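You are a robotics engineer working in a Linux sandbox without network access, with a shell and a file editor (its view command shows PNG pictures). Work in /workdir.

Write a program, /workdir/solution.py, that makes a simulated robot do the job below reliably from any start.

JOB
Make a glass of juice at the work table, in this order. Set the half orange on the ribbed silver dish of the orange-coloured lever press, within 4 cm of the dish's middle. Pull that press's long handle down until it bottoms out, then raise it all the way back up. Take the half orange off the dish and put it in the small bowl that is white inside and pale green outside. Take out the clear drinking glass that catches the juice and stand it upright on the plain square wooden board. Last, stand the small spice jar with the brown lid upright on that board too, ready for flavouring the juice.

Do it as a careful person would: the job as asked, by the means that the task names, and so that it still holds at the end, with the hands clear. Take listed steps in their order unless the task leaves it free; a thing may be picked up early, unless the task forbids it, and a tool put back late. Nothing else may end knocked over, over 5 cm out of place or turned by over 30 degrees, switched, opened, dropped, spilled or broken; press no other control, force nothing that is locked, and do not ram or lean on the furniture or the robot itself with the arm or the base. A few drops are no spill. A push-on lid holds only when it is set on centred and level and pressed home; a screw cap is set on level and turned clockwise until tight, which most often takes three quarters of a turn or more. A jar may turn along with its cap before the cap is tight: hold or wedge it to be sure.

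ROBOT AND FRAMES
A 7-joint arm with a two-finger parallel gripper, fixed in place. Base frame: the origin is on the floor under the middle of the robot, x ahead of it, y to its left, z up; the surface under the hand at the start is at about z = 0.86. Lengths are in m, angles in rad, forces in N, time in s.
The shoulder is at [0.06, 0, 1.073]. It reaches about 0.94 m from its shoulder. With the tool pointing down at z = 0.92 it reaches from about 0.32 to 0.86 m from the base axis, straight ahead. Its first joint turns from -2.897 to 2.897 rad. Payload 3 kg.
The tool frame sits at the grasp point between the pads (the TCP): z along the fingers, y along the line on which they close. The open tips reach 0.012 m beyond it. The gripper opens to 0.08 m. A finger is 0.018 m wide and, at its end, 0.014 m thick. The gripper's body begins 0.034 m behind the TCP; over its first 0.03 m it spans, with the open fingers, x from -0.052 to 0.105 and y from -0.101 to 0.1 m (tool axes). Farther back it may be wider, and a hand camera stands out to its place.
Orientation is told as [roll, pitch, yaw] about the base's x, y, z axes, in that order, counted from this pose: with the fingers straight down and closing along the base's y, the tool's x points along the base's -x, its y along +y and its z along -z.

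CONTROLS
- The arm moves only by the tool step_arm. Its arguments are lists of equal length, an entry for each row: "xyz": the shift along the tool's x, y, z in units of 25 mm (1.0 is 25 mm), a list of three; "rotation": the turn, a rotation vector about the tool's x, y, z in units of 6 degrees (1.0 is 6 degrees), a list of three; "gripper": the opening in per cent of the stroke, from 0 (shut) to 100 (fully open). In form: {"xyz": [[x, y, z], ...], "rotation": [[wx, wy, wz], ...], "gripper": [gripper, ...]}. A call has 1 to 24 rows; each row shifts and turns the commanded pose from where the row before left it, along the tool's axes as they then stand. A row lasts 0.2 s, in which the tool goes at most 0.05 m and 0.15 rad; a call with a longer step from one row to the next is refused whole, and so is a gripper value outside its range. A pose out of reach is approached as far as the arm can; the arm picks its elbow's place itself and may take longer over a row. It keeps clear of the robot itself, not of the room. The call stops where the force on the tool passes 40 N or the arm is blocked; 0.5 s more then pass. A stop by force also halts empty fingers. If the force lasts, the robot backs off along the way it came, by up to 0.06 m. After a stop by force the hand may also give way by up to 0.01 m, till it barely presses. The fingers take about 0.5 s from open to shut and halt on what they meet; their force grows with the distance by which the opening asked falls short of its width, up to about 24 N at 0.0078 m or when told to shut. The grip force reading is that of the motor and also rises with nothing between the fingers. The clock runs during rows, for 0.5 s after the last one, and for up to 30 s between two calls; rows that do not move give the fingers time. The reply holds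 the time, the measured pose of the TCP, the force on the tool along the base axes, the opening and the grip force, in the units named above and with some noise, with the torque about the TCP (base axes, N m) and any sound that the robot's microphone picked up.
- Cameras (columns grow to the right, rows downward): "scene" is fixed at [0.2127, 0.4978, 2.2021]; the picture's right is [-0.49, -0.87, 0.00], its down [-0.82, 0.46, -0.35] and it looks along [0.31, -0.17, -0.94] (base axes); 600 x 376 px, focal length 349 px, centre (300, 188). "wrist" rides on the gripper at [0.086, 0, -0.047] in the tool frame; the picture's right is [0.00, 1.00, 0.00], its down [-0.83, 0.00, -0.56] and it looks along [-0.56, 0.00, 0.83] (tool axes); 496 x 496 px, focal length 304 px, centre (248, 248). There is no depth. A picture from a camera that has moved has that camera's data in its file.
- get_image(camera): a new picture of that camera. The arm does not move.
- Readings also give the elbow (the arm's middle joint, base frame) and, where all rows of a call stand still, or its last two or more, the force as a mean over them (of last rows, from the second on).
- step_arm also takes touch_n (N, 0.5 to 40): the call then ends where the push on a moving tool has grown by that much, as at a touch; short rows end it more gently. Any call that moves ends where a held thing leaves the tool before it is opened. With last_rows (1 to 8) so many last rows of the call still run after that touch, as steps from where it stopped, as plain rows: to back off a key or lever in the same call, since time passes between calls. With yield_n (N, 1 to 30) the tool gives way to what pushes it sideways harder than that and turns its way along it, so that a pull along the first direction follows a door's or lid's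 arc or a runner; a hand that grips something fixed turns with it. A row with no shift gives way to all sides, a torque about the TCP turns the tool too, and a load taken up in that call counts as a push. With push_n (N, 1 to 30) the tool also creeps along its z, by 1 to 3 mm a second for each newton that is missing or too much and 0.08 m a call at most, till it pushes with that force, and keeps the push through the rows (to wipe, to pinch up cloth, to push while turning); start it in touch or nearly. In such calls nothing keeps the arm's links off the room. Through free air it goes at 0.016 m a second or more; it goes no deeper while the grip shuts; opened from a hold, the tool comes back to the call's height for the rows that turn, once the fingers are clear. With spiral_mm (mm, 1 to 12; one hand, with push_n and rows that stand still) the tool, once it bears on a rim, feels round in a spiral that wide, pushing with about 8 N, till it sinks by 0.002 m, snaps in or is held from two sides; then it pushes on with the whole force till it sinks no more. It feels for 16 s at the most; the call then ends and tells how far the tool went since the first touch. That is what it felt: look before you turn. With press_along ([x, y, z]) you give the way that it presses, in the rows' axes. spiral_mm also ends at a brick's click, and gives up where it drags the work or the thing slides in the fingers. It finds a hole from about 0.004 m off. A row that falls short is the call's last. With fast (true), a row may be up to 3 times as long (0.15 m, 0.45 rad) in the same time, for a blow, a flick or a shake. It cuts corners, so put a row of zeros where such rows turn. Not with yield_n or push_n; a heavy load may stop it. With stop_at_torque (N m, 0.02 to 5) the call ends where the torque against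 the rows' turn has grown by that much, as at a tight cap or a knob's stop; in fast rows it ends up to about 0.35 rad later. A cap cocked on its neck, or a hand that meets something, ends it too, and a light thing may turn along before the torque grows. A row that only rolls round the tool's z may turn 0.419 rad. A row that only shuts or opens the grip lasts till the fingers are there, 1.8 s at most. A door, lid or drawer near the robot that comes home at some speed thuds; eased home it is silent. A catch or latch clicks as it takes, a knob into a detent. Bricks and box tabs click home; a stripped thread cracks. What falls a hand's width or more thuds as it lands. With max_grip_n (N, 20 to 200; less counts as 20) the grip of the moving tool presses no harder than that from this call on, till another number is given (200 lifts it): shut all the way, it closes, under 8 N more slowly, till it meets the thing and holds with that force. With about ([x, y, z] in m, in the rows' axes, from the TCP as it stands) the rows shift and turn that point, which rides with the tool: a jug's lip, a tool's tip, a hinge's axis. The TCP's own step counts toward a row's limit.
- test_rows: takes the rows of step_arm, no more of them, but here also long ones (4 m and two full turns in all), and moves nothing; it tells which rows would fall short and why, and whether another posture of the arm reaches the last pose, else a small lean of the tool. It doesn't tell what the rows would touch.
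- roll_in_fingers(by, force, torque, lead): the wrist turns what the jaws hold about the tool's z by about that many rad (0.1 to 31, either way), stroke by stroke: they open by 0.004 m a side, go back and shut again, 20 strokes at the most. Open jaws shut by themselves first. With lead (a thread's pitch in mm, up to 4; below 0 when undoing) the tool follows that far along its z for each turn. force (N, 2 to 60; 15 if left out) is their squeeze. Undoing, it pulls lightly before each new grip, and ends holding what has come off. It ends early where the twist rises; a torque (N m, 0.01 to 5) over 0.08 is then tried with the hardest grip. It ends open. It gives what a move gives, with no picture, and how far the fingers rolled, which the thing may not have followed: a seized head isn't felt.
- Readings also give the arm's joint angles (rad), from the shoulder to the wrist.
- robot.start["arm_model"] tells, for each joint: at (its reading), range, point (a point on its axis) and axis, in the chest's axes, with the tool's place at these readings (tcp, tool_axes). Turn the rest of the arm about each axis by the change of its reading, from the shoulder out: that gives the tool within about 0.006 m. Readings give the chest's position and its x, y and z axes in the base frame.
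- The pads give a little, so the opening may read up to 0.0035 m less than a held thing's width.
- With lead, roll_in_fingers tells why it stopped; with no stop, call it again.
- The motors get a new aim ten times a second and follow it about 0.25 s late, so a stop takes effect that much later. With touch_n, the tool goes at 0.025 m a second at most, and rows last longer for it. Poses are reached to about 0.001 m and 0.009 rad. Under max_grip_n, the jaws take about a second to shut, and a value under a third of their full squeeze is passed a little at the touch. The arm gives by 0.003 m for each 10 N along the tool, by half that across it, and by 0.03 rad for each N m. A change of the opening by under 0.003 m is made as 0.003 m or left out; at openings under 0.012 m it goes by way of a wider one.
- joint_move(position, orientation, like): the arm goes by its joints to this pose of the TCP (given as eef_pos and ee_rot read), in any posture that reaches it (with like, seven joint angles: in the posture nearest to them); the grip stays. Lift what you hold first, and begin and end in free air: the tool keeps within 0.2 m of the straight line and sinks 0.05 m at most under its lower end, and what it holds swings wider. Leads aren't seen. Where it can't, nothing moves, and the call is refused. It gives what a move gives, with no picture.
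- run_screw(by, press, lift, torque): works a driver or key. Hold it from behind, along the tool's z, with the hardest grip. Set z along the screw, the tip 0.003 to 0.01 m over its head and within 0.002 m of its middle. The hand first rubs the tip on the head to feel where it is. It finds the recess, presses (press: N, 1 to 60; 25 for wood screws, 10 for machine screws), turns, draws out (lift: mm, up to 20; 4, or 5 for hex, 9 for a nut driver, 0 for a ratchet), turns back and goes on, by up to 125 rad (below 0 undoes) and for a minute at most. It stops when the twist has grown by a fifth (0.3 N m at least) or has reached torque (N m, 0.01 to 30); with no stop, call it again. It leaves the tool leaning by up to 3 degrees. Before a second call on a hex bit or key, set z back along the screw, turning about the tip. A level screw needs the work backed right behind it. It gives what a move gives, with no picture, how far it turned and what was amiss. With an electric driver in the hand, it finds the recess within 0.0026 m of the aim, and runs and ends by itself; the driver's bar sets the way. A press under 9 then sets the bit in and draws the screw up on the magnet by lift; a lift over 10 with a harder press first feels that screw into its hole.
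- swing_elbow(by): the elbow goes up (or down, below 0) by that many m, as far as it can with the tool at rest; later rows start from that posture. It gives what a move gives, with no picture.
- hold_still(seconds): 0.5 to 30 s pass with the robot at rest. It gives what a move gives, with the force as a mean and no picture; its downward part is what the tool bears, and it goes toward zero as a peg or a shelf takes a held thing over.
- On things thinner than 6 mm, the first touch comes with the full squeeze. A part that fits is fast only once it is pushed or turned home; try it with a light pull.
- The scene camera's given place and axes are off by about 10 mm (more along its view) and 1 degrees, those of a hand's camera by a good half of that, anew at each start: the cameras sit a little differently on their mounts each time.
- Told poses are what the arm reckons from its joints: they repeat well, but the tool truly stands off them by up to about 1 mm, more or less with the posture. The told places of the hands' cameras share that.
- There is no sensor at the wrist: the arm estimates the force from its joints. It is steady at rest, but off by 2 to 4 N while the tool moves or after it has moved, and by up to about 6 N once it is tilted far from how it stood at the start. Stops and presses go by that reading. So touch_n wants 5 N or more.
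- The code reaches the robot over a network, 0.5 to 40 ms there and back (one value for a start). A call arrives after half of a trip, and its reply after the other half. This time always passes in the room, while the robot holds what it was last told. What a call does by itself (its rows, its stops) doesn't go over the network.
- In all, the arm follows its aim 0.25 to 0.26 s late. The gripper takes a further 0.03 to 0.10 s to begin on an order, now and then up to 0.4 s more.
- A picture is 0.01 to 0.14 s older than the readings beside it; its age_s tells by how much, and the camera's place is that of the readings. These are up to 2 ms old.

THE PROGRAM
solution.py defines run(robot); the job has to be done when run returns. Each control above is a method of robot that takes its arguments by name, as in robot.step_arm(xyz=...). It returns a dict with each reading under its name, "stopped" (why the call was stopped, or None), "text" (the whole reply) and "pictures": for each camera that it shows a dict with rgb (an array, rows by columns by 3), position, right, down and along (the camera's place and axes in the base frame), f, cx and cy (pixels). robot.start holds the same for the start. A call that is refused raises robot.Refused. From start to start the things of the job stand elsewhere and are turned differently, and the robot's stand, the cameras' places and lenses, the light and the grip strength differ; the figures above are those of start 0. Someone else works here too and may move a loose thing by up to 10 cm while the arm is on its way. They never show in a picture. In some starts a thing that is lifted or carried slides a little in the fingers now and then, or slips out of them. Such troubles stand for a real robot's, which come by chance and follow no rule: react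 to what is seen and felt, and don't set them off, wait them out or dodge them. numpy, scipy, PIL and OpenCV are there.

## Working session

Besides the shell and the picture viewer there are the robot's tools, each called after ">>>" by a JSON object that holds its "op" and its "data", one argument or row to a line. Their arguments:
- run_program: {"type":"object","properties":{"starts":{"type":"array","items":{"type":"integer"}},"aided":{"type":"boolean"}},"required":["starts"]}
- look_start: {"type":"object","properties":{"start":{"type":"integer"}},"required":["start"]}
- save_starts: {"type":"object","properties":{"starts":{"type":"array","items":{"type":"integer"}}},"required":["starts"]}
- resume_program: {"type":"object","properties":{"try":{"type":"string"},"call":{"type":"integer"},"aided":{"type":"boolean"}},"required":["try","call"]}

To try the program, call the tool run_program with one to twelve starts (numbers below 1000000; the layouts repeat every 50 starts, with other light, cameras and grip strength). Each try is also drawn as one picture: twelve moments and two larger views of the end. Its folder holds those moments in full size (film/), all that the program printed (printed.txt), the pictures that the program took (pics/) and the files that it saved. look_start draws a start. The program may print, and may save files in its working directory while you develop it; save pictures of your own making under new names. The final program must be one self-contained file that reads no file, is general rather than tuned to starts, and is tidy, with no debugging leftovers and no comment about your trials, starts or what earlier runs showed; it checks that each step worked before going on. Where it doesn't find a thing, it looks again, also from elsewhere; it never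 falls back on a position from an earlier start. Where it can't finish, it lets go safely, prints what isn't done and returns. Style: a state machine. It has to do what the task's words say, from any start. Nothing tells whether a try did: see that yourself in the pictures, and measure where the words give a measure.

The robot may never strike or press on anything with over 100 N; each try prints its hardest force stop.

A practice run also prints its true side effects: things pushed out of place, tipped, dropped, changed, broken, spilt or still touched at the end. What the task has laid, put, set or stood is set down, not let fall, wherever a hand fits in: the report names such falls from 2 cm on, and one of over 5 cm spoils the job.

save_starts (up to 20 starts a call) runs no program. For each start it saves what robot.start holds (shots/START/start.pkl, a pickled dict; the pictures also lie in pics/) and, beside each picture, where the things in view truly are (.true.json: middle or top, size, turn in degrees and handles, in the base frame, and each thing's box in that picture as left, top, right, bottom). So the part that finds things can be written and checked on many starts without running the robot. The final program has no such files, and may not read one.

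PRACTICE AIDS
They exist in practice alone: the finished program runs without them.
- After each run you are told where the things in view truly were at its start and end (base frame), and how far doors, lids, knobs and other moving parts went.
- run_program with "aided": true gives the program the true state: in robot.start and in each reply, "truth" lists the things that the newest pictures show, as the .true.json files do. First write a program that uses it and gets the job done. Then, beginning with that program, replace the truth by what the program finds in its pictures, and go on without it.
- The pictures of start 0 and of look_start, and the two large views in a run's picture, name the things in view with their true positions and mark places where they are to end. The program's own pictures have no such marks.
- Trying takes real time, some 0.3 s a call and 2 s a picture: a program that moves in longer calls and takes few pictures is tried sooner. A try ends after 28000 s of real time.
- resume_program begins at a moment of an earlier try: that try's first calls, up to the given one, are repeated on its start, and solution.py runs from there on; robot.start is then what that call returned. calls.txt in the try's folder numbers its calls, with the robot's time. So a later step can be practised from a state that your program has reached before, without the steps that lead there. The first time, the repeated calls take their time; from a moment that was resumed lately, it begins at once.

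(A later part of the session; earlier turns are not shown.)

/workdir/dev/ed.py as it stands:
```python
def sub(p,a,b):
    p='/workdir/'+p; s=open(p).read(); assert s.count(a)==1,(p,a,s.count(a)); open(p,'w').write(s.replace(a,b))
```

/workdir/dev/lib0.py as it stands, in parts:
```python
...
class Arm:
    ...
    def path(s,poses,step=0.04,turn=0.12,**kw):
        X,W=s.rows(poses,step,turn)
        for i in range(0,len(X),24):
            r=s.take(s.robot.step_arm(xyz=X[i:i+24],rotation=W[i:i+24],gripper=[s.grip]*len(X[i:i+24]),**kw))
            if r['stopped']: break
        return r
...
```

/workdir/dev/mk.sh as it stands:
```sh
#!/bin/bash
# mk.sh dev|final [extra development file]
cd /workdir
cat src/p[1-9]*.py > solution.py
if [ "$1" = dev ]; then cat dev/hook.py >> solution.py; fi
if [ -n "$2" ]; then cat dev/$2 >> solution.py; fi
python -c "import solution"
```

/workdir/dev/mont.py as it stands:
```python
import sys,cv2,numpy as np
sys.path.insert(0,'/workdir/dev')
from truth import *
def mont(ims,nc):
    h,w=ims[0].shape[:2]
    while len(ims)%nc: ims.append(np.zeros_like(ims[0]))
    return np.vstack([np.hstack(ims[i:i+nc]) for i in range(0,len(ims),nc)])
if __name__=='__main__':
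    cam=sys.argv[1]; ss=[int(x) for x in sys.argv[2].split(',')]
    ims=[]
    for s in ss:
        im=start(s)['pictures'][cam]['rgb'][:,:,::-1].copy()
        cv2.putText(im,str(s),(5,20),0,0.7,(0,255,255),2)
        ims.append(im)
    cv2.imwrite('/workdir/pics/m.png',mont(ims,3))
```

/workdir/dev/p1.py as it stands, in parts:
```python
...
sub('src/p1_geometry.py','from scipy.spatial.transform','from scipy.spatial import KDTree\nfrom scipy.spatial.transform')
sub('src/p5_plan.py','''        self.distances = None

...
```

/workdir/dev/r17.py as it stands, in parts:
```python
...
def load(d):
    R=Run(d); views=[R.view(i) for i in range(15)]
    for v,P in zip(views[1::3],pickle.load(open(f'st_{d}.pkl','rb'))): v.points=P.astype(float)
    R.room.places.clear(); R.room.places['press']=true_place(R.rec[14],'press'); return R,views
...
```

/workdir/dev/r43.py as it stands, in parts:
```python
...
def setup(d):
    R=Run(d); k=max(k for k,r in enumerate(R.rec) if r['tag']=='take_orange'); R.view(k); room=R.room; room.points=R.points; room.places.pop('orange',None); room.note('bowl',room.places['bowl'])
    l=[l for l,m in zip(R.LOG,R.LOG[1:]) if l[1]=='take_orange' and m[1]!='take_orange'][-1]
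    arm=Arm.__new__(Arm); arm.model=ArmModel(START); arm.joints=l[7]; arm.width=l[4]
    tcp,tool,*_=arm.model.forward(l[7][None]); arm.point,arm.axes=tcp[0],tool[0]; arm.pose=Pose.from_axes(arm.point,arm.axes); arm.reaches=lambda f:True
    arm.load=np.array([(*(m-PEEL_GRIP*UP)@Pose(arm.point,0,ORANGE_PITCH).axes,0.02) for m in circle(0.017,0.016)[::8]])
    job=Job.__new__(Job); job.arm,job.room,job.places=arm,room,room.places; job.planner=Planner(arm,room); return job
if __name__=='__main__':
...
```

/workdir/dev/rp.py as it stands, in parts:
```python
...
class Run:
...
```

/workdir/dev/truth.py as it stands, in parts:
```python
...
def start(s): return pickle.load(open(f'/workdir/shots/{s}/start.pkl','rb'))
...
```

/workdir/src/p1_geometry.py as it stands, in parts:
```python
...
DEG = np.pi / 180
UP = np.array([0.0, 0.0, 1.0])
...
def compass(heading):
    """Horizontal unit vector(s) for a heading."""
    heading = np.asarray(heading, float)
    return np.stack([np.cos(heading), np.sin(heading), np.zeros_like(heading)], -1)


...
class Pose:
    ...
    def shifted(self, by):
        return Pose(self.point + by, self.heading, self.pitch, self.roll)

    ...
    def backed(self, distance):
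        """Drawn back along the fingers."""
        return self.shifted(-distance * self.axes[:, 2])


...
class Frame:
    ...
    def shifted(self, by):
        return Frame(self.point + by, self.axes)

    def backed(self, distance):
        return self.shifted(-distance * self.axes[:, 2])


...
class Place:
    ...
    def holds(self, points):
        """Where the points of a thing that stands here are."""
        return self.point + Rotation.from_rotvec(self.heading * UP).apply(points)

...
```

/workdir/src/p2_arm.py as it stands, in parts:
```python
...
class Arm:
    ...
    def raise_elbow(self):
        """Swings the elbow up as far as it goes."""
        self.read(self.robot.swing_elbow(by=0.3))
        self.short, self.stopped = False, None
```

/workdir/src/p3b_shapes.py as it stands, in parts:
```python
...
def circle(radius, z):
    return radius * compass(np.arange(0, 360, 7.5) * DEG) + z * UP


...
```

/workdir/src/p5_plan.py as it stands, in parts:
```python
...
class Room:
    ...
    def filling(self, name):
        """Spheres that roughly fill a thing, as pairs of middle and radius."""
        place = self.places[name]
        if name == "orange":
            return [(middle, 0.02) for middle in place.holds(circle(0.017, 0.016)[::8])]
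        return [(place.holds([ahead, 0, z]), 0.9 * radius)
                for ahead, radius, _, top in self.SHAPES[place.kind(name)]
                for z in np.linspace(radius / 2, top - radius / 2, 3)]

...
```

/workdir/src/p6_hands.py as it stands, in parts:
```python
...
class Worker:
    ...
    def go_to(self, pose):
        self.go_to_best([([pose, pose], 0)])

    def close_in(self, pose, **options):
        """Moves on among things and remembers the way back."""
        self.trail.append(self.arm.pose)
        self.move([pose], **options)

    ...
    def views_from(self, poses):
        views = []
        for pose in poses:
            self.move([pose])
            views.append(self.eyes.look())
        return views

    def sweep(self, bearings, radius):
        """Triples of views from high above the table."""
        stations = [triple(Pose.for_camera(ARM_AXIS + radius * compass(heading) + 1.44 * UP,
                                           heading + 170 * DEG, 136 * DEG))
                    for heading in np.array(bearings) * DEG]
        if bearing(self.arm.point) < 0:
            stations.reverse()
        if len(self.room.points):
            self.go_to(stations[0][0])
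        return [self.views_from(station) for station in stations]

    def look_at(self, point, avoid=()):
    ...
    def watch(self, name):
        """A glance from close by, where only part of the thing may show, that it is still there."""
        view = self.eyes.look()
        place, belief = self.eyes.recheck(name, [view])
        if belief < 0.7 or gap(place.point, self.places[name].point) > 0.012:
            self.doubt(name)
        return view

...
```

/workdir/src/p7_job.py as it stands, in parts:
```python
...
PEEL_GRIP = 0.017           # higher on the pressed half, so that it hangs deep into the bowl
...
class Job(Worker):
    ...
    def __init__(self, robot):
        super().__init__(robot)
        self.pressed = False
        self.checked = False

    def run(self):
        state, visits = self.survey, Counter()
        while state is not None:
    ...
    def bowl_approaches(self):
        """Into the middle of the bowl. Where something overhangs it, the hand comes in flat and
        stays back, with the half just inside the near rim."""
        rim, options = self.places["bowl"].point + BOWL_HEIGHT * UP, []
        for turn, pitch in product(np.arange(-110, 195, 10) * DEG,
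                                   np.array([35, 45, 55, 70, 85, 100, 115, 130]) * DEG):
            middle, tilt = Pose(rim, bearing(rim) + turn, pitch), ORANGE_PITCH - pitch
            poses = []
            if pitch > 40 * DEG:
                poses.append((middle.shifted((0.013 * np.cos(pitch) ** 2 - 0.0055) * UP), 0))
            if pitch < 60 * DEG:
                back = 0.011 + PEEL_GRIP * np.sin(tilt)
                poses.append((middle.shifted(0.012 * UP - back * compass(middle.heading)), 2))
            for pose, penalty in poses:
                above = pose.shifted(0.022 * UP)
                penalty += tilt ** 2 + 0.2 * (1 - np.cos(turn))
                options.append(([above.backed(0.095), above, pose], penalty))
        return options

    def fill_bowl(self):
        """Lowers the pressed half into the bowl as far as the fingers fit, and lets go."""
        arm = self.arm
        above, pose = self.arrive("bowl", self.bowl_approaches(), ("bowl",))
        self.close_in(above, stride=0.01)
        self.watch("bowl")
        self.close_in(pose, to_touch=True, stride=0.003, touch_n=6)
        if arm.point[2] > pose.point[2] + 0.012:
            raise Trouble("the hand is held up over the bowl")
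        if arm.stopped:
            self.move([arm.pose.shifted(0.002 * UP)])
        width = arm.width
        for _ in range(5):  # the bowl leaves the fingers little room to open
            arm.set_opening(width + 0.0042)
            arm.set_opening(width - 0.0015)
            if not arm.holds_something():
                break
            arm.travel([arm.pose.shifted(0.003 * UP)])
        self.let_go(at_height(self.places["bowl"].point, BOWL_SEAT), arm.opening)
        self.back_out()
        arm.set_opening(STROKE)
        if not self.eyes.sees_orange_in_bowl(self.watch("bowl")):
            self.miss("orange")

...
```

View /workdir/pics/m.png

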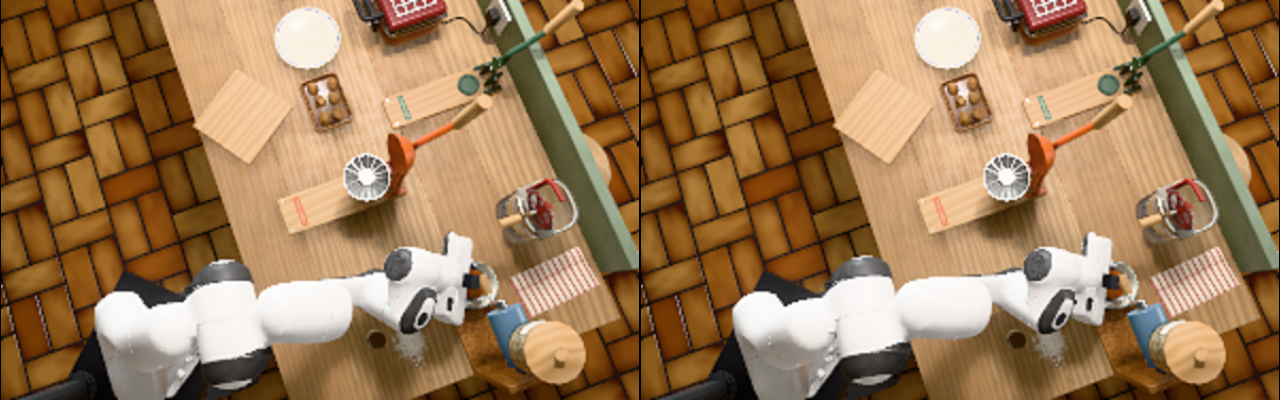

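```bash
cd /workdir/dev && cat > r45.py <<'EOF'
import pickle,glob,numpy as np
for f in sorted(glob.glob('/workdir/runs/0[2-9]*/log.pkl')):
    try: L=pickle.load(open(f,'rb'))[0]
    except Exception as e: continue
    for name in ('muesli bowl','orange half','spice jar','juice glass','fruit board'):
        for a,b in zip(L,L[1:]):
            try: p,q=a[8][name][0],b[8][name][0]
            except Exception: continue
            if p is None or q is None: continue
            p,q=np.array(p),np.array(q)
            if np.linalg.norm(p-q)>0.015 and abs(p[2]-q[2])<0.002 and p[2]<0.93 and b[4]>0.078 and a[4]>0.078 or name in('muesli bowl','fruit board') and np.linalg.norm(p-q)>0.015:
                print(f.split('/')[3],name,a[1],b[1],'move %.0f'%(1000*np.linalg.norm(p-q)),'dist before %.3f after %.3f'%(np.linalg.norm(a[2]-p),np.linalg.norm(b[2]-p)))
EOF
python r45.py | cut -c1-120 | tail -40; cd ..; cat src/p3b_shapes.py | sed -n 1,135p
```

```text
021_start1 muesli bowl fill_bowl fill_bowl move 118 dist before 0.027 after 0.144
021_start1 muesli bowl fill_bowl take_glass move 177 dist before 0.027 after 0.193
021_start1 muesli bowl take_glass take_glass move 278 dist before 0.026 after 0.291
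021_start1 muesli bowl take_glass take_glass move 44 dist before 0.027 after 0.018
021_start1 muesli bowl take_glass take_glass move 20 dist before 0.027 after 0.009
021_start17 muesli bowl fill_bowl fill_bowl move 111 dist before 0.028 after 0.139
021_start17 muesli bowl fill_bowl take_glass move 182 dist before 0.031 after 0.185
021_start17 muesli bowl take_glass take_glass move 99 dist before 0.030 after 0.126
021_start17 muesli bowl take_glass take_glass move 304 dist before 0.031 after 0.332
021_start17 muesli bowl take_glass take_glass move 43 dist before 0.033 after 0.024
026_start30 orange half take_orange take_orange move 79 dist before 0.078 after 0.038
026_start5 orange half take_orange take_orange move 97 dist before 0.078 after 0.037
029_start16 orange half take_orange take_orange move 59 dist before 0.450 after 0.080
029_start16 orange half take_orange recover move 34 dist before 0.103 after 0.103
029_start23 orange half take_orange take_orange move 77 dist before 0.224 after 0.077
029_start23 orange half take_orange recover move 15 dist before 0.111 after 0.111
030_start27 spice jar take_jar take_jar move 52 dist before 0.084 after 0.084
031_start26 orange half take_orange take_orange move 68 dist before 0.097 after 0.057
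032_start13 orange half take_orange take_orange move 60 dist before 0.337 after 0.093
032_start22 orange half take_orange take_orange move 65 dist before 0.114 after 0.078
034_start1 orange half take_orange take_orange move 61 dist before 0.399 after 0.077
034_start45 orange half take_orange take_orange move 49 dist before 0.238 after 0.076
034_start45 orange half take_orange recover move 26 dist before 0.090 after 0.090
035_start20 juice glass load_press recover move 56 dist before 0.287 after 0.287
038_start69 orange half take_orange take_orange move 59 dist before 0.478 after 0.079
040_start67 orange half take_orange take_orange move 60 dist before 0.212 after 0.076
040_start67 orange half take_orange recover move 41 dist before 0.095 after 0.096
041_start67 orange half take_orange take_orange move 54 dist before 0.078 after 0.038
041_start80 orange half take_orange take_orange move 61 dist before 0.587 after 0.076
041_start80 orange half take_orange recover move 34 dist before 0.096 after 0.096


# ---------------------------------------------------------------------------------------------
# How the things look, and how well pictures bear that out
# ---------------------------------------------------------------------------------------------
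QUARTER_TURN = np.array([[0, -1], [1, 0]])
NO_SHIFT = np.zeros((1, 3))


def circle(radius, z):
    return radius * compass(np.arange(0, 360, 7.5) * DEG) + z * UP


def turned_body(*profile):
    return np.concatenate([circle(radius, z) for radius, z in profile])


def toppled(points):
    """Points of the standing jar, as they are on the fallen one."""
    return np.c_[LID_MIDDLE - points[:, 2], points[:, 1], JAR_RADIUS + points[:, 0]]


def rectangle(back, front, half_width, z):
    return np.array(list(product((back, front), (-half_width, half_width), (z,))))


@dataclass
class Looks:
    """A thing's looks, as points counted from its foot. Each row of colour weighs lightness,
    warmth and redness (less the table's) and adds an offset; all sums are to be above zero."""
    rim: np.ndarray     # its level outline as seen from above
    parts: list         # convex parts whose outlines show from any side
    colour: list
    support: float      # the least edge support that is believed
    swing: float = 0.0  # how far its heading is in doubt


DOME = turned_body(*ORANGE_RADIUS * compass(np.arange(0, 90, 10) * DEG)[:, :2])
BOWL_RIM = circle(0.0572, 0.06)
BOWL_BODY = np.r_[turned_body((0.023, 0), (0.036, 0.011), (0.047, 0.022), (0.052, 0.032)), BOWL_RIM]
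LID_TOP = circle(0.018, JAR_HEIGHT)
JAR_BODY = np.r_[turned_body((JAR_RADIUS, 0.003), (0.0213, 0.055)), LID_TOP]
GLASS_RIM = circle(GLASS_RADIUS, 0.093)
GLASS_BODY = np.r_[circle(0.027, 0), GLASS_RIM]
DISH_RIM = circle(DISH_RADIUS, DISH_TOP - TABLE)
PLINTH = rectangle(-0.22, 0.11, 0.05, PLINTH_TOP - TABLE)
PLINTH_LABEL = rectangle(-0.180, -0.164, 0.04, PLINTH_TOP - TABLE)
CUP_MIDDLE = np.array([-0.0255, 0, 0.081])  # of the raised lever's cup, from the hinge
CUP_RIM = CUP_MIDDLE + Rotation.from_euler("y", -80.5 * DEG).apply(circle(0.045, 0))
BOARD_EDGE = rectangle(-BOARD_HALF, BOARD_HALF, BOARD_HALF, 0)
FACE_UP = DOME * [1, 1, -1] + ORANGE_RADIUS * UP
LYING_LID = toppled(turned_body((0.0185, 0.075), (0.018, JAR_HEIGHT)))
LYING_BODY = toppled(turned_body((0.0223, 0), (0.0223, 0.05), (0.014, 0.068)))
LYING_SPICE = toppled(np.array(list(product([0.015], (-0.01, 0, 0.01), np.linspace(0.005, 0.06, 8)))))
SPICE_COLOUR = [(0, 0, -16, -0.6), (2, 0, 0, 2)]
ORANGE_COLOUR = [(3, 0, 12, -0.7), (0, 0, 12, -0.4)]
FLESH_COLOUR = [(0, 0, 16, -0.5), (0, 0, -12, 2.4), (3, 0, 0, 1)]
LID_COLOUR = [(-3, -3, 0, -1), (-0.7, -6, 14, -0.4)]
PALENESS = np.float32([0.5, -0.5, -1])
PALE_STEP = (0.015, 0.06, 0.23, 0.4), (0, 1, 1, 0.4)  # steps in paleness, and their worth
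LOOKS = {
    "orange": Looks(circle(ORANGE_RADIUS, 0.012), [DOME], ORANGE_COLOUR, 0.42),
    "bowl": Looks(BOWL_RIM, [BOWL_RIM, BOWL_BODY], [(0, -8, 0, -1.6), (3, 0, 0, 1.5)], 0.38),
    "jar": Looks(LID_TOP, [LID_TOP, JAR_BODY], LID_COLOUR, 0.32),
    "glass": Looks(GLASS_RIM, [GLASS_RIM, GLASS_BODY], [(0, 0, 0, 1)], 0.39),
    "press": Looks(DISH_RIM, [DISH_RIM, PLINTH, PLINTH_LABEL], [(0, -8, 0, -2.2)], 0.3, 3 * DEG),
    "fallen orange": Looks(FACE_UP[:48], [FACE_UP[:48], FACE_UP], FLESH_COLOUR, 0.36),
    "fallen jar": Looks(circle(0.011, 0.035), [LYING_LID, LYING_BODY], LID_COLOUR, 0.28, 10 * DEG),
}


def likeness(colour, tones):
    """How well, from 0 to 1, tones fit a colour."""
    weights = np.array(colour, np.float32)
    return np.clip(0.5 + (tones @ weights[:, :3].T + weights[:, 3]).min(-1), 0, 1)


def within(rim):
    return np.concatenate([rim * [share, share, 1] for share in (0.3, 0.55, 0.8)])


def outline(view, points, count=48):
    """Evenly spaced points on the outline of a convex part as a view shows it, and the outward
    directions in the picture."""
    pixels = view.project(points)
    corners = cv2.convexHull(pixels.astype(np.float32), returnPoints=False)[:, 0]
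    corners = np.r_[corners, corners[0]]
    sides = np.diff(pixels[corners], axis=0)
    lengths = np.r_[0, np.cumsum(np.linalg.norm(sides, axis=1))]
    at = np.interp((np.arange(count) + 0.5) / count * lengths[-1], lengths, np.arange(len(corners)))
    side, share = at.astype(int), (at % 1)[:, None]
    return (points[corners[side]] * (1 - share) + points[corners[side + 1]] * share,
            unit(sides[side] @ QUARTER_TURN))


def edge_support(views, parts, place, shifts, blur):
    """For each shift of a thing: how much more the tones change across its outlines than along
    them, up to 1. A few glimpsed points count for less than whole outlines."""
    total, count = np.zeros(len(shifts)), 0
    for view, part in product(views, parts):
        points, outward = outline(view, place.holds(part))
        pixels = view.project(points + shifts[:, None])
        reach = max(1.5, max(blur, 0.001) * view.focal / np.linalg.norm(view.place - place.point))
        steps = reach * np.array([outward, -outward, outward @ QUARTER_TURN, -outward @ QUARTER_TURN])
        tones, seen = map(np.array, zip(*(view.at(view.tones, pixels + step) for step in steps)))
        seen = seen.mean((0, 1)) > 0.8
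        across, along = np.linalg.norm((tones[::2] - tones[1::2]) * [1, 1, 1.5], axis=-1)
        total += ((across - along) / (across + along + 0.1))[:, seen].sum(1)
        count += seen.sum()
    return total / max(count, 20 * len(parts))


def fit(views, parts, place, swing):
    """The place near the given one, turned by up to swing, that the views bear out best, and its
    support."""
    for step in (0.0036, 0.0015, 0.0005):
        shifts = step * np.array(list(product(range(-5, 6), range(-5, 6), [0])))
        turn, trials = step / 0.08, []
        for heading in place.heading + np.arange(-int(swing / turn), int(swing / turn) + 1) * turn:
            turned = replace(place, heading=heading)
            supports = edge_support(views, parts, turned, shifts, step)
            trials.append((replace(turned, point=place.point + shifts[supports.argmax()]), supports.max()))
        place, support = max(trials, key=lambda trial: trial[1])
        swing = min(swing, turn)
    return place, support


def directions(image, faint):
    """The direction of an image's edges as a doubled angle, so that their sign does not count."""
    slope = np.atleast_3d(np.gradient(image, axis=0) + 1j * np.gradient(image, axis=1))
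    doubled = (slope ** 2).sum(-1) / ((np.abs(slope) ** 2).sum(-1) + faint ** 2)
    return np.dstack([doubled.real, doubled.imag]).astype(np.float32)


class TopView:
```

```bash
cd /workdir/dev && python - <<'EOF'
from rp import *
np.set_printoptions(precision=2,suppress=True,linewidth=200)
R=Run('041_start80')
for l in R.LOG:
    if 225<l[0]<270 or l[0]<22: print(l[0],l[1],l[2],l[7],(l[6] or '')[:30])
S=pickle.load(open('/workdir/shots/20/start.pkl','rb')); print(S['arm_model']['range'])
EOF
grep -n "out of reach" ../runs/041_start80/*.txt | head -3
```

```text
0.0  [ 0.25 -0.33  1.42] [-0.87 -0.35 -0.13  1.51 -0.05  1.98 -1.  ] 
3.9 survey [ 0.3  -0.37  1.35] [-0.5  -0.75 -0.28  2.29 -0.7   0.93 -2.4 ] 
5.1 survey [ 0.25 -0.39  1.34] [-0.52 -0.83 -0.35  2.33 -0.72  0.93 -2.47] 
6.8 survey [ 0.24 -0.34  1.35] [-0.22 -1.05 -0.4   2.38 -0.93  1.21 -2.3 ] 
9.3 survey [ 0.46 -0.19  1.35] [ 0.14 -0.77 -0.33  2.28 -0.76  0.97 -2.35] 
10.5 survey [ 0.43 -0.23  1.35] [ 0.12 -0.85 -0.39  2.32 -0.77  0.97 -2.44] 
11.6 survey [ 0.39 -0.19  1.35] [ 0.09 -0.98 -0.3   2.4  -0.76  1.05 -2.41] 
14.3 survey [0.5  0.04 1.35] [ 0.43 -0.73 -0.18  2.3  -0.59  0.88 -2.47] 
15.4 survey [ 0.49 -0.01  1.35] [ 0.42 -0.8  -0.26  2.34 -0.6   0.87 -2.55] 
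16.6 survey [ 0.45 -0.    1.35] [ 0.41 -0.94 -0.2   2.42 -0.59  0.96 -2.53] 
19.1 survey [0.43 0.25 1.35] [ 0.72 -0.72 -0.04  2.32 -0.41  0.82 -2.59] 
20.2 survey [0.45 0.2  1.35] [ 0.72 -0.77 -0.14  2.35 -0.42  0.81 -2.68] 
21.4 survey [0.4  0.19 1.34] [ 0.72 -0.93 -0.09  2.44 -0.42  0.88 -2.66] 
229.9 search [ 0.44 -0.49  1.21] [-0.76  0.09 -0.1   1.65 -0.2   1.25 -2.2 ] 
232.4 search [ 0.46 -0.48  1.21] [-0.78  0.03 -0.1   1.75 -0.01  1.11 -3.06] 
233.3 search [ 0.46 -0.48  1.21] [-0.78  0.02 -0.1   1.76 -0.02  1.09 -3.05] 
234.5 search [ 0.42 -0.51  1.21] [-0.81  0.01 -0.15  1.77  0.    1.09 -3.14] 
235.6 search [ 0.39 -0.47  1.21] [-0.81 -0.14 -0.14  1.94 -0.03  1.08 -3.12] 
240.7 search [ 0.5  -0.53  1.21] [-0.78  0.35 -0.04  1.27 -0.23  1.43 -1.93] 
241.4 search [ 0.5  -0.53  1.21] [-0.78  0.35 -0.04  1.27 -0.23  1.42 -1.93] 
242.5 search [ 0.45 -0.5   1.21] [-0.79  0.17 -0.06  1.52 -0.23  1.34 -1.94] 
243.7 search [ 0.47 -0.46  1.21] [-0.74  0.11 -0.03  1.61 -0.25  1.34 -1.85] 
249.4 search [ 0.18 -0.37  1.35] [-1.15 -0.89  0.    2.41 -0.39  0.91 -2.59] 
250.3 search [ 0.18 -0.37  1.35] [-1.14 -0.9  -0.01  2.42 -0.39  0.91 -2.59] 
251.5 search [ 0.13 -0.37  1.35] [-1.24 -0.96 -0.05  2.46 -0.32  0.87 -2.75] 
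252.6 search [ 0.13 -0.32  1.35] [-1.23 -1.11 -0.01  2.52 -0.3   0.98 -2.74] 
254.6 search [ 0.36 -0.25  1.35] [-1.02 -0.95  0.27  2.43  0.05  0.85 -2.92] 
255.7 search [ 0.31 -0.28  1.34] [-1.09 -0.99  0.2   2.47  0.13  0.85 -3.09] 
256.8 search [ 0.29 -0.23  1.35] [-1.15 -1.16  0.23  2.52  0.22  0.96 -3.15] 
258.8 search [ 0.44 -0.06  1.35] [-1.   -1.13  0.52  2.4   0.62  1.   -3.35] 
259.9 search [ 0.42 -0.11  1.35] [-1.03 -1.12  0.44  2.43  0.63  1.   -3.46] 
261.0 search [ 0.37 -0.08  1.35] [-1.08 -1.3   0.39  2.49  0.68  1.15 -3.51] 
263.0 search [0.42 0.14 1.35] [-0.97 -1.41  0.57  2.34  1.06  1.38 -3.64] 
263.7 search [0.42 0.13 1.35] [-0.97 -1.4   0.57  2.34  1.06  1.38 -3.65] a pose is out of reach
264.6 recover [0.42 0.13 1.35] [-0.97 -1.4   0.57  2.34  1.06  1.38 -3.65] 
[[-2.86234, 2.86234], [-1.72788, 1.72788], [-2.86234, 2.86234], [0.10472, 3.03687], [-2.86234, 2.86234], [-0.57596, 3.12414], [-3.64774, 2.07694]]
../runs/041_start80/printed.txt:12:  stop search 263.7 [0.422 0.132 1.346] [-0.7  0.6 -0.3] 0.0801 a pose is out of reach
../runs/041_start80/printed.txt:13:search: a pose is out of reach
../runs/041_start80/printed.txt:17:  stop search 311.0 [0.421 0.136 1.346] [-0.6  0.1 -1.2] 0.0801 a pose is out of reach
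```

```bash
cd /workdir/dev && python - <<'EOF'
import pickle,glob,numpy as np
np.set_printoptions(precision=2,suppress=True,linewidth=200)
rng=np.array([[-2.86234, 2.86234], [-1.72788, 1.72788], [-2.86234, 2.86234], [0.10472, 3.03687], [-2.86234, 2.86234], [-0.57596, 3.12414], [-3.64774, 2.07694]])
from collections import defaultdict
out=defaultdict(list)
for f in sorted(glob.glob('/workdir/runs/03[4-9]*/log.pkl')+glob.glob('/workdir/runs/04*/log.pkl')):
    L=pickle.load(open(f,'rb'))[0]
    for st in set(l[1] for l in L):
        q=np.array([l[7] for l in L if l[1]==st]); s=np.minimum(q-rng[:,0],rng[:,1]-q)
        out[st].append((round(float(s.min()),2),int(s.min(0).argmin())+1,f.split('/')[3][:3]+'_'+f.split('/')[3][9:]))
for k,v in out.items(): print(k,len(v),sorted(v)[:6])
EOF
grep -n "raise_elbow" ../src/*.py
```

```text
 61 [(0.67, 7, '034_17'), (0.67, 7, '035_17'), (0.67, 7, '041_17'), (0.69, 7, '038_58'), (0.7, 7, '038_61'), (0.71, 7, '034_2')]
final_check 53 [(0.4, 7, '034_43'), (0.4, 7, '035_28'), (0.4, 7, '035_43'), (0.4, 7, '041_93'), (0.42, 7, '038_65'), (0.42, 7, '039_81')]
squeeze 60 [(0.1, 7, '038_53'), (0.11, 7, '034_14'), (0.15, 7, '034_0'), (0.16, 7, '035_28'), (0.19, 7, '039_77'), (0.2, 7, '038_62')]
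recover 30 [(0.0, 7, '041_80'), (0.09, 4, '038_68'), (0.12, 4, '035_9'), (0.2, 4, '038_57'), (0.21, 4, '038_69'), (0.23, 4, '034_20')]
load_press 60 [(0.0, 4, '035_20'), (0.38, 4, '034_2'), (0.39, 4, '037_20'), (0.39, 4, '039_70'), (0.52, 4, '034_24'), (0.53, 4, '039_67')]
survey 61 [(0.31, 2, '034_17'), (0.31, 2, '035_17'), (0.31, 2, '041_17'), (0.36, 2, '038_61'), (0.36, 2, '039_72'), (0.38, 2, '034_2')]
search 28 [(-0.0, 7, '041_80'), (0.23, 2, '034_20'), (0.39, 2, '035_20'), (0.42, 7, '035_9'), (0.44, 2, '039_75'), (0.44, 2, '040_75')]
stand_jar 54 [(0.27, 4, '038_68'), (0.36, 4, '035_48'), (0.39, 4, '034_45'), (0.44, 4, '038_69'), (0.45, 4, '039_70'), (0.47, 4, '034_9')]
stand_glass 54 [(0.11, 3, '038_53'), (0.24, 5, '041_67'), (0.27, 4, '035_37'), (0.27, 4, '038_57'), (0.29, 4, '034_9'), (0.29, 4, '035_9')]
fill_bowl 59 [(0.22, 7, '041_43'), (0.23, 7, '034_43'), (0.25, 7, '041_93'), (0.27, 7, '041_67'), (0.37, 1, '037_20'), (0.37, 7, '034_17')]
take_glass 56 [(0.32, 4, '039_52'), (0.35, 4, '039_70'), (0.4, 4, '034_17'), (0.42, 1, '037_20'), (0.44, 4, '034_24'), (0.51, 4, '039_67')]
take_orange 61 [(-0.01, 7, '040_75'), (0.0, 4, '035_20'), (0.02, 4, '035_2'), (0.02, 4, '037_2'), (0.02, 4, '038_60'), (0.03, 4, '038_55')]
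take_jar 54 [(0.01, 4, '038_68'), (0.09, 4, '035_9'), (0.1, 4, '038_57'), (0.11, 4, '038_58'), (0.15, 4, '035_48'), (0.15, 4, '037_48')]
../src/p2_arm.py:177:    def raise_elbow(self):
../src/p7_job.py:149:        self.arm.raise_elbow()
```

```bash
cd /workdir && python - <<'EOF'
import sys; sys.path.insert(0,'dev')
from ed import sub
sub('src/p5_plan.py','''[(middle, 0.02) for middle in place.holds(circle(0.017, 0.016)[::8])]''','''[(middle, 0.018) for middle in place.holds(circle(0.018, 0.014)[::8])]''')
sub('src/p6_hands.py','''        if len(self.room.points):
            self.go_to(stations[0][0])
        return [self.views_from(station) for station in stations]
''','''        triples = []
        for station in stations:
            if len(self.room.points):
                self.go_to(station[0])
                self.arm.raise_elbow()
            triples.append(self.views_from(station))
        return triples
''')
sub('src/p7_job.py','''        self.checked = False

''','''        self.checked = False
        self.held_up = []  # poses in the bowl that the hand did not get down to

''')
sub('src/p7_job.py','''            poses = []
            if pitch > 40 * DEG:
                poses.append((middle.shifted((0.013 * np.cos(pitch) ** 2 - 0.0055) * UP), 0))
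            if pitch < 60 * DEG:
                back = 0.011 + PEEL_GRIP * np.sin(tilt)
                poses.append((middle.shifted(0.012 * UP - back * compass(middle.heading)), 2))
            for pose, penalty in poses:
                above = pose.shifted(0.022 * UP)
                penalty += tilt ** 2 + 0.2 * (1 - np.cos(turn))
                options.append(([above.backed(0.095), above, pose], penalty))
''','''            ahead, poses = compass(middle.heading), []
            if pitch > 40 * DEG:
                poses.append((middle.shifted((0.013 * np.cos(pitch) ** 2 - 0.0055) * UP), 0))
            if pitch < 60 * DEG:
                poses.append((middle.shifted(0.012 * UP - (0.011 + PEEL_GRIP * np.sin(tilt)) * ahead), 2))
            for pose, penalty in poses:
                above = pose.shifted(0.022 * UP - 0.015 * np.sin(max(tilt, 0)) * ahead)
                penalty += tilt ** 2 + 0.2 * (1 - np.cos(turn))
                penalty += sum(2 * (pitch == other.pitch) + 2 * (ahead @ compass(other.heading) > 0.96)
                               for other in self.held_up)
                options.append(([above.backed(0.095), above, pose], penalty))
''')
sub('src/p7_job.py','''        self.watch("bowl")
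        self.close_in(pose, to_touch=True, stride=0.003, touch_n=6)
        if arm.point[2] > pose.point[2] + 0.012:
            raise''','''        if pose.pitch > 60 * DEG:  # a flatter hand has its camera level with the rim
            self.watch("bowl")
        self.close_in(pose, to_touch=True, stride=0.003, touch_n=6)
        if arm.point[2] > pose.point[2] + 0.012 + 0.002 * len(self.held_up):
            self.held_up.append(pose)
            raise''')
EOF
cd dev && sed -i 's/0.02) for m in circle(0.017,0.016)/0.018) for m in circle(0.018,0.014)/; s/job.planner=Planner(arm,room); return job/job.planner=Planner(arm,room); job.held_up=[]; return job/' r43.py && python r43.py 040_start80 039_start80 041_start30 041_start80 040_start67 041_start43
```

```text
040_start80
  turn 20 pitch 35 off 21 pen 2.4 cost 4.5 way 2.7 strain 0.0 clear [27 21  5 14 15] [-0.016  0.     0.009  0.018]
  turn 30 pitch 35 off 21 pen 2.4 cost 4.6 way 2.6 strain 0.0 clear [42 17  5 14 11] [-0.016  0.     0.009  0.018]
  turn 10 pitch 35 off 21 pen 2.4 cost 4.7 way 2.5 strain 0.2 clear [33 21  5 14 15] [-0.016  0.     0.009  0.018]
039_start80
  turn 10 pitch 45 off 18 pen 2.2 cost 4.4 way 2.6 strain 0.0 clear [49 13  6  8  4] [-0.036  0.    -0.06   0.021]
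  turn 0 pitch 45 off 18 pen 2.2 cost 4.5 way 2.7 strain 0.0 clear [48 12  6  8  4] [-0.036  0.    -0.06   0.021]
  turn 20 pitch 45 off 18 pen 2.2 cost 4.5 way 2.7 strain 0.0 clear [47 12  6  8  4] [-0.036  0.    -0.06   0.021]
041_start30
  turn 0 pitch 45 off 18 pen 2.2 cost 4.2 way 2.3 strain 0.0 clear [53 17  6 13  9] [-0.016  0.     0.009  0.018]
  turn 10 pitch 45 off 18 pen 2.2 cost 4.2 way 2.4 strain 0.0 clear [54 18  6 14  9] [-0.016  0.     0.009  0.018]
  turn -10 pitch 45 off 18 pen 2.2 cost 4.2 way 2.3 strain 0.0 clear [51 15  6 11  7] [-0.016  0.     0.009  0.018]
041_start80
  turn 10 pitch 45 off 18 pen 2.2 cost 4.5 way 2.6 strain 0.0 clear [46 13  6  7  4] [-0.036  0.    -0.06   0.021]
  turn 20 pitch 35 off 21 pen 2.4 cost 4.5 way 2.7 strain 0.0 clear [27 21  5 14 15] [-0.016  0.     0.009  0.018]
  turn 0 pitch 45 off 18 pen 2.2 cost 4.6 way 2.7 strain 0.0 clear [46 13  6  7  3] [-0.036  0.    -0.06   0.021]
040_start67
  turn -40 pitch 45 off 0 pen 0.2 cost 1.5 way 1.8 strain 0.1 clear [35 24 13 19 20] [ 0.    -0.046 -0.022  0.013]
  turn -40 pitch 55 off 0 pen 0.1 cost 1.7 way 2.0 strain 0.0 clear [39 18  9 12 12] [ 0.    -0.046 -0.022  0.013]
  turn -30 pitch 45 off 0 pen 0.2 cost 2.0 way 2.3 strain 0.0 clear [44 18  8 12 13] [ 0.    -0.046 -0.022  0.013]
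041_start43
  turn -30 pitch 45 off 0 pen 0.2 cost 0.7 way 0.9 strain 0.2 clear [60 32 27 26 24] [-0.036  0.    -0.06   0.021]
  turn -20 pitch 45 off 0 pen 0.2 cost 0.8 way 1.0 strain 0.2 clear [60 31 26 25 22] [-0.036  0.    -0.06   0.021]
  turn -40 pitch 45 off 0 pen 0.2 cost 1.0 way 1.9 strain 0.3 clear [20 31 27 27 25] [ 0.    0.   -0.24  0.05]
```

```bash
cd /workdir && bash dev/mk.sh dev
```

```text
(no output)
```

>>> {"op": "run_program", "data": {
  "starts": [30,80,130,43,67],
  "aided": true
}}

```text
start 30: the program ran to its end; ended at 292 s after 179 calls; force stops 0; side effects: none; picture: runs/042_start30/film.png
truly, at the start (base frame, m): orange half middle [0.353, -0.289, 0.878], turned 141.0 degrees; citrus press dish top [0.626, -0.301, 1.029], turned -135.0 degrees; citrus press lever middle [0.712, -0.386, 1.212], turned to -0.0 degrees (shut 0.0, open 106.0); muesli bowl middle [0.515, -0.645, 0.89], turned 150.0 degrees; juice glass middle [0.626, -0.301, 0.924], turned 45.0 degrees; fruit board top [0.676, 0.074, 0.871], turned -10.0 degrees; spice jar middle [0.297, -0.482, 0.903], turned -101.0 degrees
truly, at the end (base frame, m): orange half middle [0.517, -0.649, 0.9], turned 57.0 degrees; citrus press dish top [0.629, -0.299, 1.029], turned -136.0 degrees; citrus press lever middle [0.713, -0.387, 1.212], turned to -0.0 degrees (shut 0.0, open 106.0); muesli bowl middle [0.514, -0.645, 0.89], turned 150.0 degrees; juice glass middle [0.733, 0.087, 0.92], turned 112.0 degrees; fruit board top [0.676, 0.074, 0.871], turned -10.0 degrees; spice jar middle [0.639, 0.078, 0.915], turned -4.0 degrees; lid middle [0.639, 0.078, 0.954], turned -4.0 degrees; fruit board middle [0.676, 0.074, 0.866], turned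 -10.0 degrees; walnut middle [0.798, -0.098, 0.88], turned 46.0 degrees; walnut middle [0.822, -0.066, 0.88], turned 45.0 degrees; walnut middle [0.759, -0.129, 0.881], turned 45.0 degrees; walnut middle [0.822, -0.129, 0.881], turned 45.0 degrees; walnut middle [0.783, -0.156, 0.877], turned 53.0 degrees; nut tray middle [0.806, -0.113, 0.87], turned 45.0 degrees; walnut middle [0.855, -0.108, 0.878], turned 35.0 degrees
truly, parts that move: citrus press lever turns from 0 (shut) to 106 (open) degrees: -0 at the start, -0 to 97.2 on the way, -0 at the end; oat flaker crank turns from 0 (shut) to 360 (open) degrees: 0 at the start, 0 to 0 on the way, 0 at the end; churn crank turns from 0 (shut) to 360 (open) degrees: -0 at the start, -0 to -0 on the way, -0 at the end; nutcracker lever turns from 0 (shut) to 106 (open) degrees: -0 at the start, -0 to -0 on the way, -0 at the end; churn paddle turns from 0 (shut) to 360 (open) degrees: -0 at the start, -0 to -0 on the way, -0 at the end
   28 stand_glass see board 1.72 11
  stop take_jar 236.2 [ 0.297 -0.483  0.986] [ 1.1 -2.8  0.4] 0.0 stopped in row 5: the held thing left the tool; th
take_jar: the jar has left the fingers
   34 search find jar 1.53 0 
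   40 final_check see board 1.52 10

start 80: the program ran to its end; ended at 280 s after 158 calls; force stops 0; side effects: orange half was let fall 2 cm into its place; picture: runs/042_start80/film.png
truly, at the start (base frame, m): orange half middle [0.353, -0.289, 0.878], turned 141.0 degrees; citrus press dish top [0.626, -0.301, 1.029], turned -135.0 degrees; citrus press lever middle [0.712, -0.386, 1.212], turned to -0.0 degrees (shut 0.0, open 106.0); muesli bowl middle [0.515, -0.645, 0.89], turned 150.0 degrees; juice glass middle [0.626, -0.301, 0.924], turned 45.0 degrees; fruit board top [0.676, 0.074, 0.871], turned -10.0 degrees; spice jar middle [0.297, -0.482, 0.903], turned -101.0 degrees
truly, at the end (base frame, m): orange half middle [0.517, -0.647, 0.9], turned -143.0 degrees; citrus press dish top [0.626, -0.3, 1.029], turned -135.0 degrees; citrus press lever middle [0.712, -0.386, 1.212], turned to -0.0 degrees (shut 0.0, open 106.0); muesli bowl middle [0.515, -0.645, 0.89], turned 150.0 degrees; juice glass middle [0.733, 0.079, 0.92], turned 109.0 degrees; fruit board top [0.676, 0.074, 0.871], turned -10.0 degrees; spice jar middle [0.645, 0.096, 0.915], turned -95.0 degrees; lid middle [0.645, 0.096, 0.954], turned -95.0 degrees; fruit board middle [0.676, 0.074, 0.866], turned -10.0 degrees; walnut middle [0.798, -0.098, 0.88], turned 46.0 degrees; walnut middle [0.759, -0.129, 0.881], turned 45.0 degrees; walnut middle [0.822, -0.066, 0.88], turned 45.0 degrees; walnut middle [0.822, -0.129, 0.881], turned 45.0 degrees; walnut middle [0.783, -0.156, 0.877], turned 53.0 degrees; nut tray middle [0.806, -0.113, 0.87], turned 45.0 degrees; walnut middle [0.855, -0.108, 0.878], turned 35.0 degrees
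truly, parts that move: citrus press lever turns from 0 (shut) to 106 (open) degrees: -0 at the start, -0 to 96.4 on the way, -0 at the end; oat flaker crank turns from 0 (shut) to 360 (open) degrees: 0 at the start, 0 to 0 on the way, 0 at the end; churn crank turns from 0 (shut) to 360 (open) degrees: -0 at the start, -0 to -0 on the way, -0 at the end; nutcracker lever turns from 0 (shut) to 106 (open) degrees: -0 at the start, -0 to -0 on the way, -0 at the end; churn paddle turns from 0 (shut) to 360 (open) degrees: -0 at the start, -0 to -0 on the way, -0 at the end
   28 stand_glass see board 1.63 10
   35 final_check see board 1.46 10

start 130: the program ran to its end; ended at 272 s after 157 calls; force stops 0; side effects: orange half was let fall 3 cm into its place; picture: runs/042_start130/film.png
truly, at the start (base frame, m): orange half middle [0.353, -0.289, 0.878], turned 141.0 degrees; citrus press dish top [0.626, -0.301, 1.029], turned -135.0 degrees; citrus press lever middle [0.712, -0.387, 1.212], turned to -0.0 degrees (shut 0.0, open 106.0); muesli bowl middle [0.515, -0.645, 0.89], turned 150.0 degrees; juice glass middle [0.626, -0.301, 0.924], turned 45.0 degrees; fruit board top [0.676, 0.073, 0.871], turned -10.0 degrees; spice jar middle [0.297, -0.482, 0.903], turned -101.0 degrees
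truly, at the end (base frame, m): orange half middle [0.51, -0.642, 0.9], turned 67.0 degrees; citrus press dish top [0.626, -0.3, 1.029], turned -135.0 degrees; citrus press lever middle [0.711, -0.386, 1.212], turned to -0.0 degrees (shut 0.0, open 106.0); muesli bowl middle [0.514, -0.644, 0.89], turned 149.0 degrees; juice glass middle [0.732, 0.081, 0.92], turned 68.0 degrees; fruit board top [0.676, 0.073, 0.871], turned -10.0 degrees; spice jar middle [0.646, 0.051, 0.915], turned -17.0 degrees; lid middle [0.646, 0.051, 0.954], turned -17.0 degrees; fruit board middle [0.676, 0.073, 0.866], turned -10.0 degrees; walnut middle [0.798, -0.099, 0.88], turned 46.0 degrees; walnut middle [0.759, -0.129, 0.881], turned 45.0 degrees; walnut middle [0.822, -0.067, 0.88], turned 45.0 degrees; walnut middle [0.822, -0.13, 0.881], turned 45.0 degrees; walnut middle [0.783, -0.156, 0.877], turned 53.0 degrees; nut tray middle [0.806, -0.113, 0.87], turned 45.0 degrees; walnut middle [0.855, -0.108, 0.878], turned 35.0 degrees
truly, parts that move: citrus press lever turns from 0 (shut) to 106 (open) degrees: -0 at the start, -0 to 96.9 on the way, -0 at the end; oat flaker crank turns from 0 (shut) to 360 (open) degrees: 0 at the start, 0 to 0 on the way, 0 at the end; churn crank turns from 0 (shut) to 360 (open) degrees: -0 at the start, -0 to -0 on the way, -0 at the end; nutcracker lever turns from 0 (shut) to 106 (open) degrees: -0 at the start, -0 to -0 on the way, -0 at the end; churn paddle turns from 0 (shut) to 360 (open) degrees: -0 at the start, -0 to -0 on the way, -0 at the end
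   28 stand_glass see board 1.68 10
   29 take_jar plan (-15, 72) 3.7 14.8
   35 final_check see board 1.49 10

start 43: the program ran to its end; ended at 275 s after 157 calls; force stops 0; side effects: orange half was let fall 2 cm into its place; picture: runs/042_start43/film.png
truly, at the start (base frame, m): orange half middle [0.49, 0.13, 0.878], turned -10.0 degrees; citrus press dish top [0.605, 0.28, 1.029], turned -90.0 degrees; citrus press lever middle [0.726, 0.28, 1.212], turned to -0.0 degrees (shut 0.0, open 106.0); muesli bowl middle [0.757, 0.007, 0.89], turned -113.0 degrees; juice glass middle [0.605, 0.28, 0.924], turned 90.0 degrees; fruit board top [0.356, 0.586, 0.871], turned -164.0 degrees; spice jar middle [0.457, -0.002, 0.903], turned -83.0 degrees
truly, at the end (base frame, m): orange half middle [0.76, 0.006, 0.9], turned -149.0 degrees; citrus press dish top [0.606, 0.282, 1.029], turned -91.0 degrees; citrus press lever middle [0.728, 0.28, 1.212], turned to -0.0 degrees (shut 0.0, open 106.0); muesli bowl middle [0.757, 0.007, 0.89], turned -113.0 degrees; juice glass middle [0.372, 0.626, 0.92], turned 164.0 degrees; fruit board top [0.356, 0.586, 0.871], turned -165.0 degrees; spice jar middle [0.325, 0.54, 0.915], turned 11.0 degrees; lid middle [0.325, 0.54, 0.954], turned 11.0 degrees; fruit board middle [0.356, 0.586, 0.866], turned -165.0 degrees; walnut middle [0.584, 0.544, 0.88], turned 91.0 degrees; walnut middle [0.578, 0.496, 0.881], turned 90.0 degrees; walnut middle [0.578, 0.584, 0.88], turned 90.0 degrees; walnut middle [0.623, 0.54, 0.881], turned 90.0 degrees; walnut middle [0.614, 0.494, 0.877], turned 98.0 degrees; nut tray middle [0.6, 0.54, 0.87], turned 90.0 degrees; walnut middle [0.631, 0.578,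 0.878], turned 80.0 degrees
truly, parts that move: citrus press lever turns from 0 (shut) to 106 (open) degrees: -0 at the start, -0 to 96.5 on the way, -0 at the end; oat flaker crank turns from 0 (shut) to 360 (open) degrees: 0 at the start, 0 to 0 on the way, 0 at the end; churn crank turns from 0 (shut) to 360 (open) degrees: -0 at the start, -0 to -0 on the way, -0 at the end; nutcracker lever turns from 0 (shut) to 106 (open) degrees: -0 at the start, -0 to -0 on the way, -0 at the end; churn paddle turns from 0 (shut) to 360 (open) degrees: -0 at the start, -0 to -0 on the way, -0 at the end
   28 stand_glass see board 1.57 10

start 67: the program ran to its end; ended at 281 s after 169 calls; force stops 0; side effects: orange half was let fall 2 cm into its place; picture: runs/042_start67/film.png
truly, at the start (base frame, m): orange half middle [0.462, 0.048, 0.878], turned 169.0 degrees; citrus press dish top [0.605, 0.23, 1.029], turned -90.0 degrees; citrus press lever middle [0.726, 0.23, 1.212], turned to -0.0 degrees (shut 0.0, open 106.0); muesli bowl middle [0.793, -0.043, 0.89], turned -19.0 degrees; juice glass middle [0.605, 0.23, 0.924], turned 90.0 degrees; fruit board top [0.362, 0.564, 0.871], turned 170.0 degrees; spice jar middle [0.486, -0.097, 0.903], turned 87.0 degrees
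truly, at the end (base frame, m): orange half middle [0.796, -0.047, 0.9], turned -177.0 degrees; citrus press dish top [0.605, 0.23, 1.029], turned -91.0 degrees; citrus press lever middle [0.726, 0.229, 1.212], turned to -0.0 degrees (shut 0.0, open 106.0); muesli bowl middle [0.793, -0.043, 0.89], turned -19.0 degrees; juice glass middle [0.406, 0.539, 0.92], turned 115.0 degrees; fruit board top [0.362, 0.564, 0.871], turned 170.0 degrees; spice jar middle [0.321, 0.56, 0.915], turned -135.0 degrees; lid middle [0.321, 0.56, 0.954], turned -135.0 degrees; fruit board middle [0.362, 0.564, 0.866], turned 170.0 degrees; walnut middle [0.578, 0.534, 0.88], turned 90.0 degrees; walnut middle [0.584, 0.494, 0.88], turned 91.0 degrees
truly, parts that move: citrus press lever turns from 0 (shut) to 106 (open) degrees: -0 at the start, -0 to 96.4 on the way, -0 at the end; oat flaker crank turns from 0 (shut) to 360 (open) degrees: 0 at the start, 0 to 0 on the way, 0 at the end; churn crank turns from 0 (shut) to 360 (open) degrees: -0 at the start, -0 to -0 on the way, -0 at the end; nutcracker lever turns from 0 (shut) to 106 (open) degrees: -0 at the start, -0 to -0 on the way, -0 at the end; churn paddle turns from 0 (shut) to 360 (open) degrees: -0 at the start, -0 to -0 on the way, -0 at the end
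  tests stand_glass 13  row 21 (row 21: the arm would meet the robot's body; short by 0.012 m and 0.0 rad; another p
```

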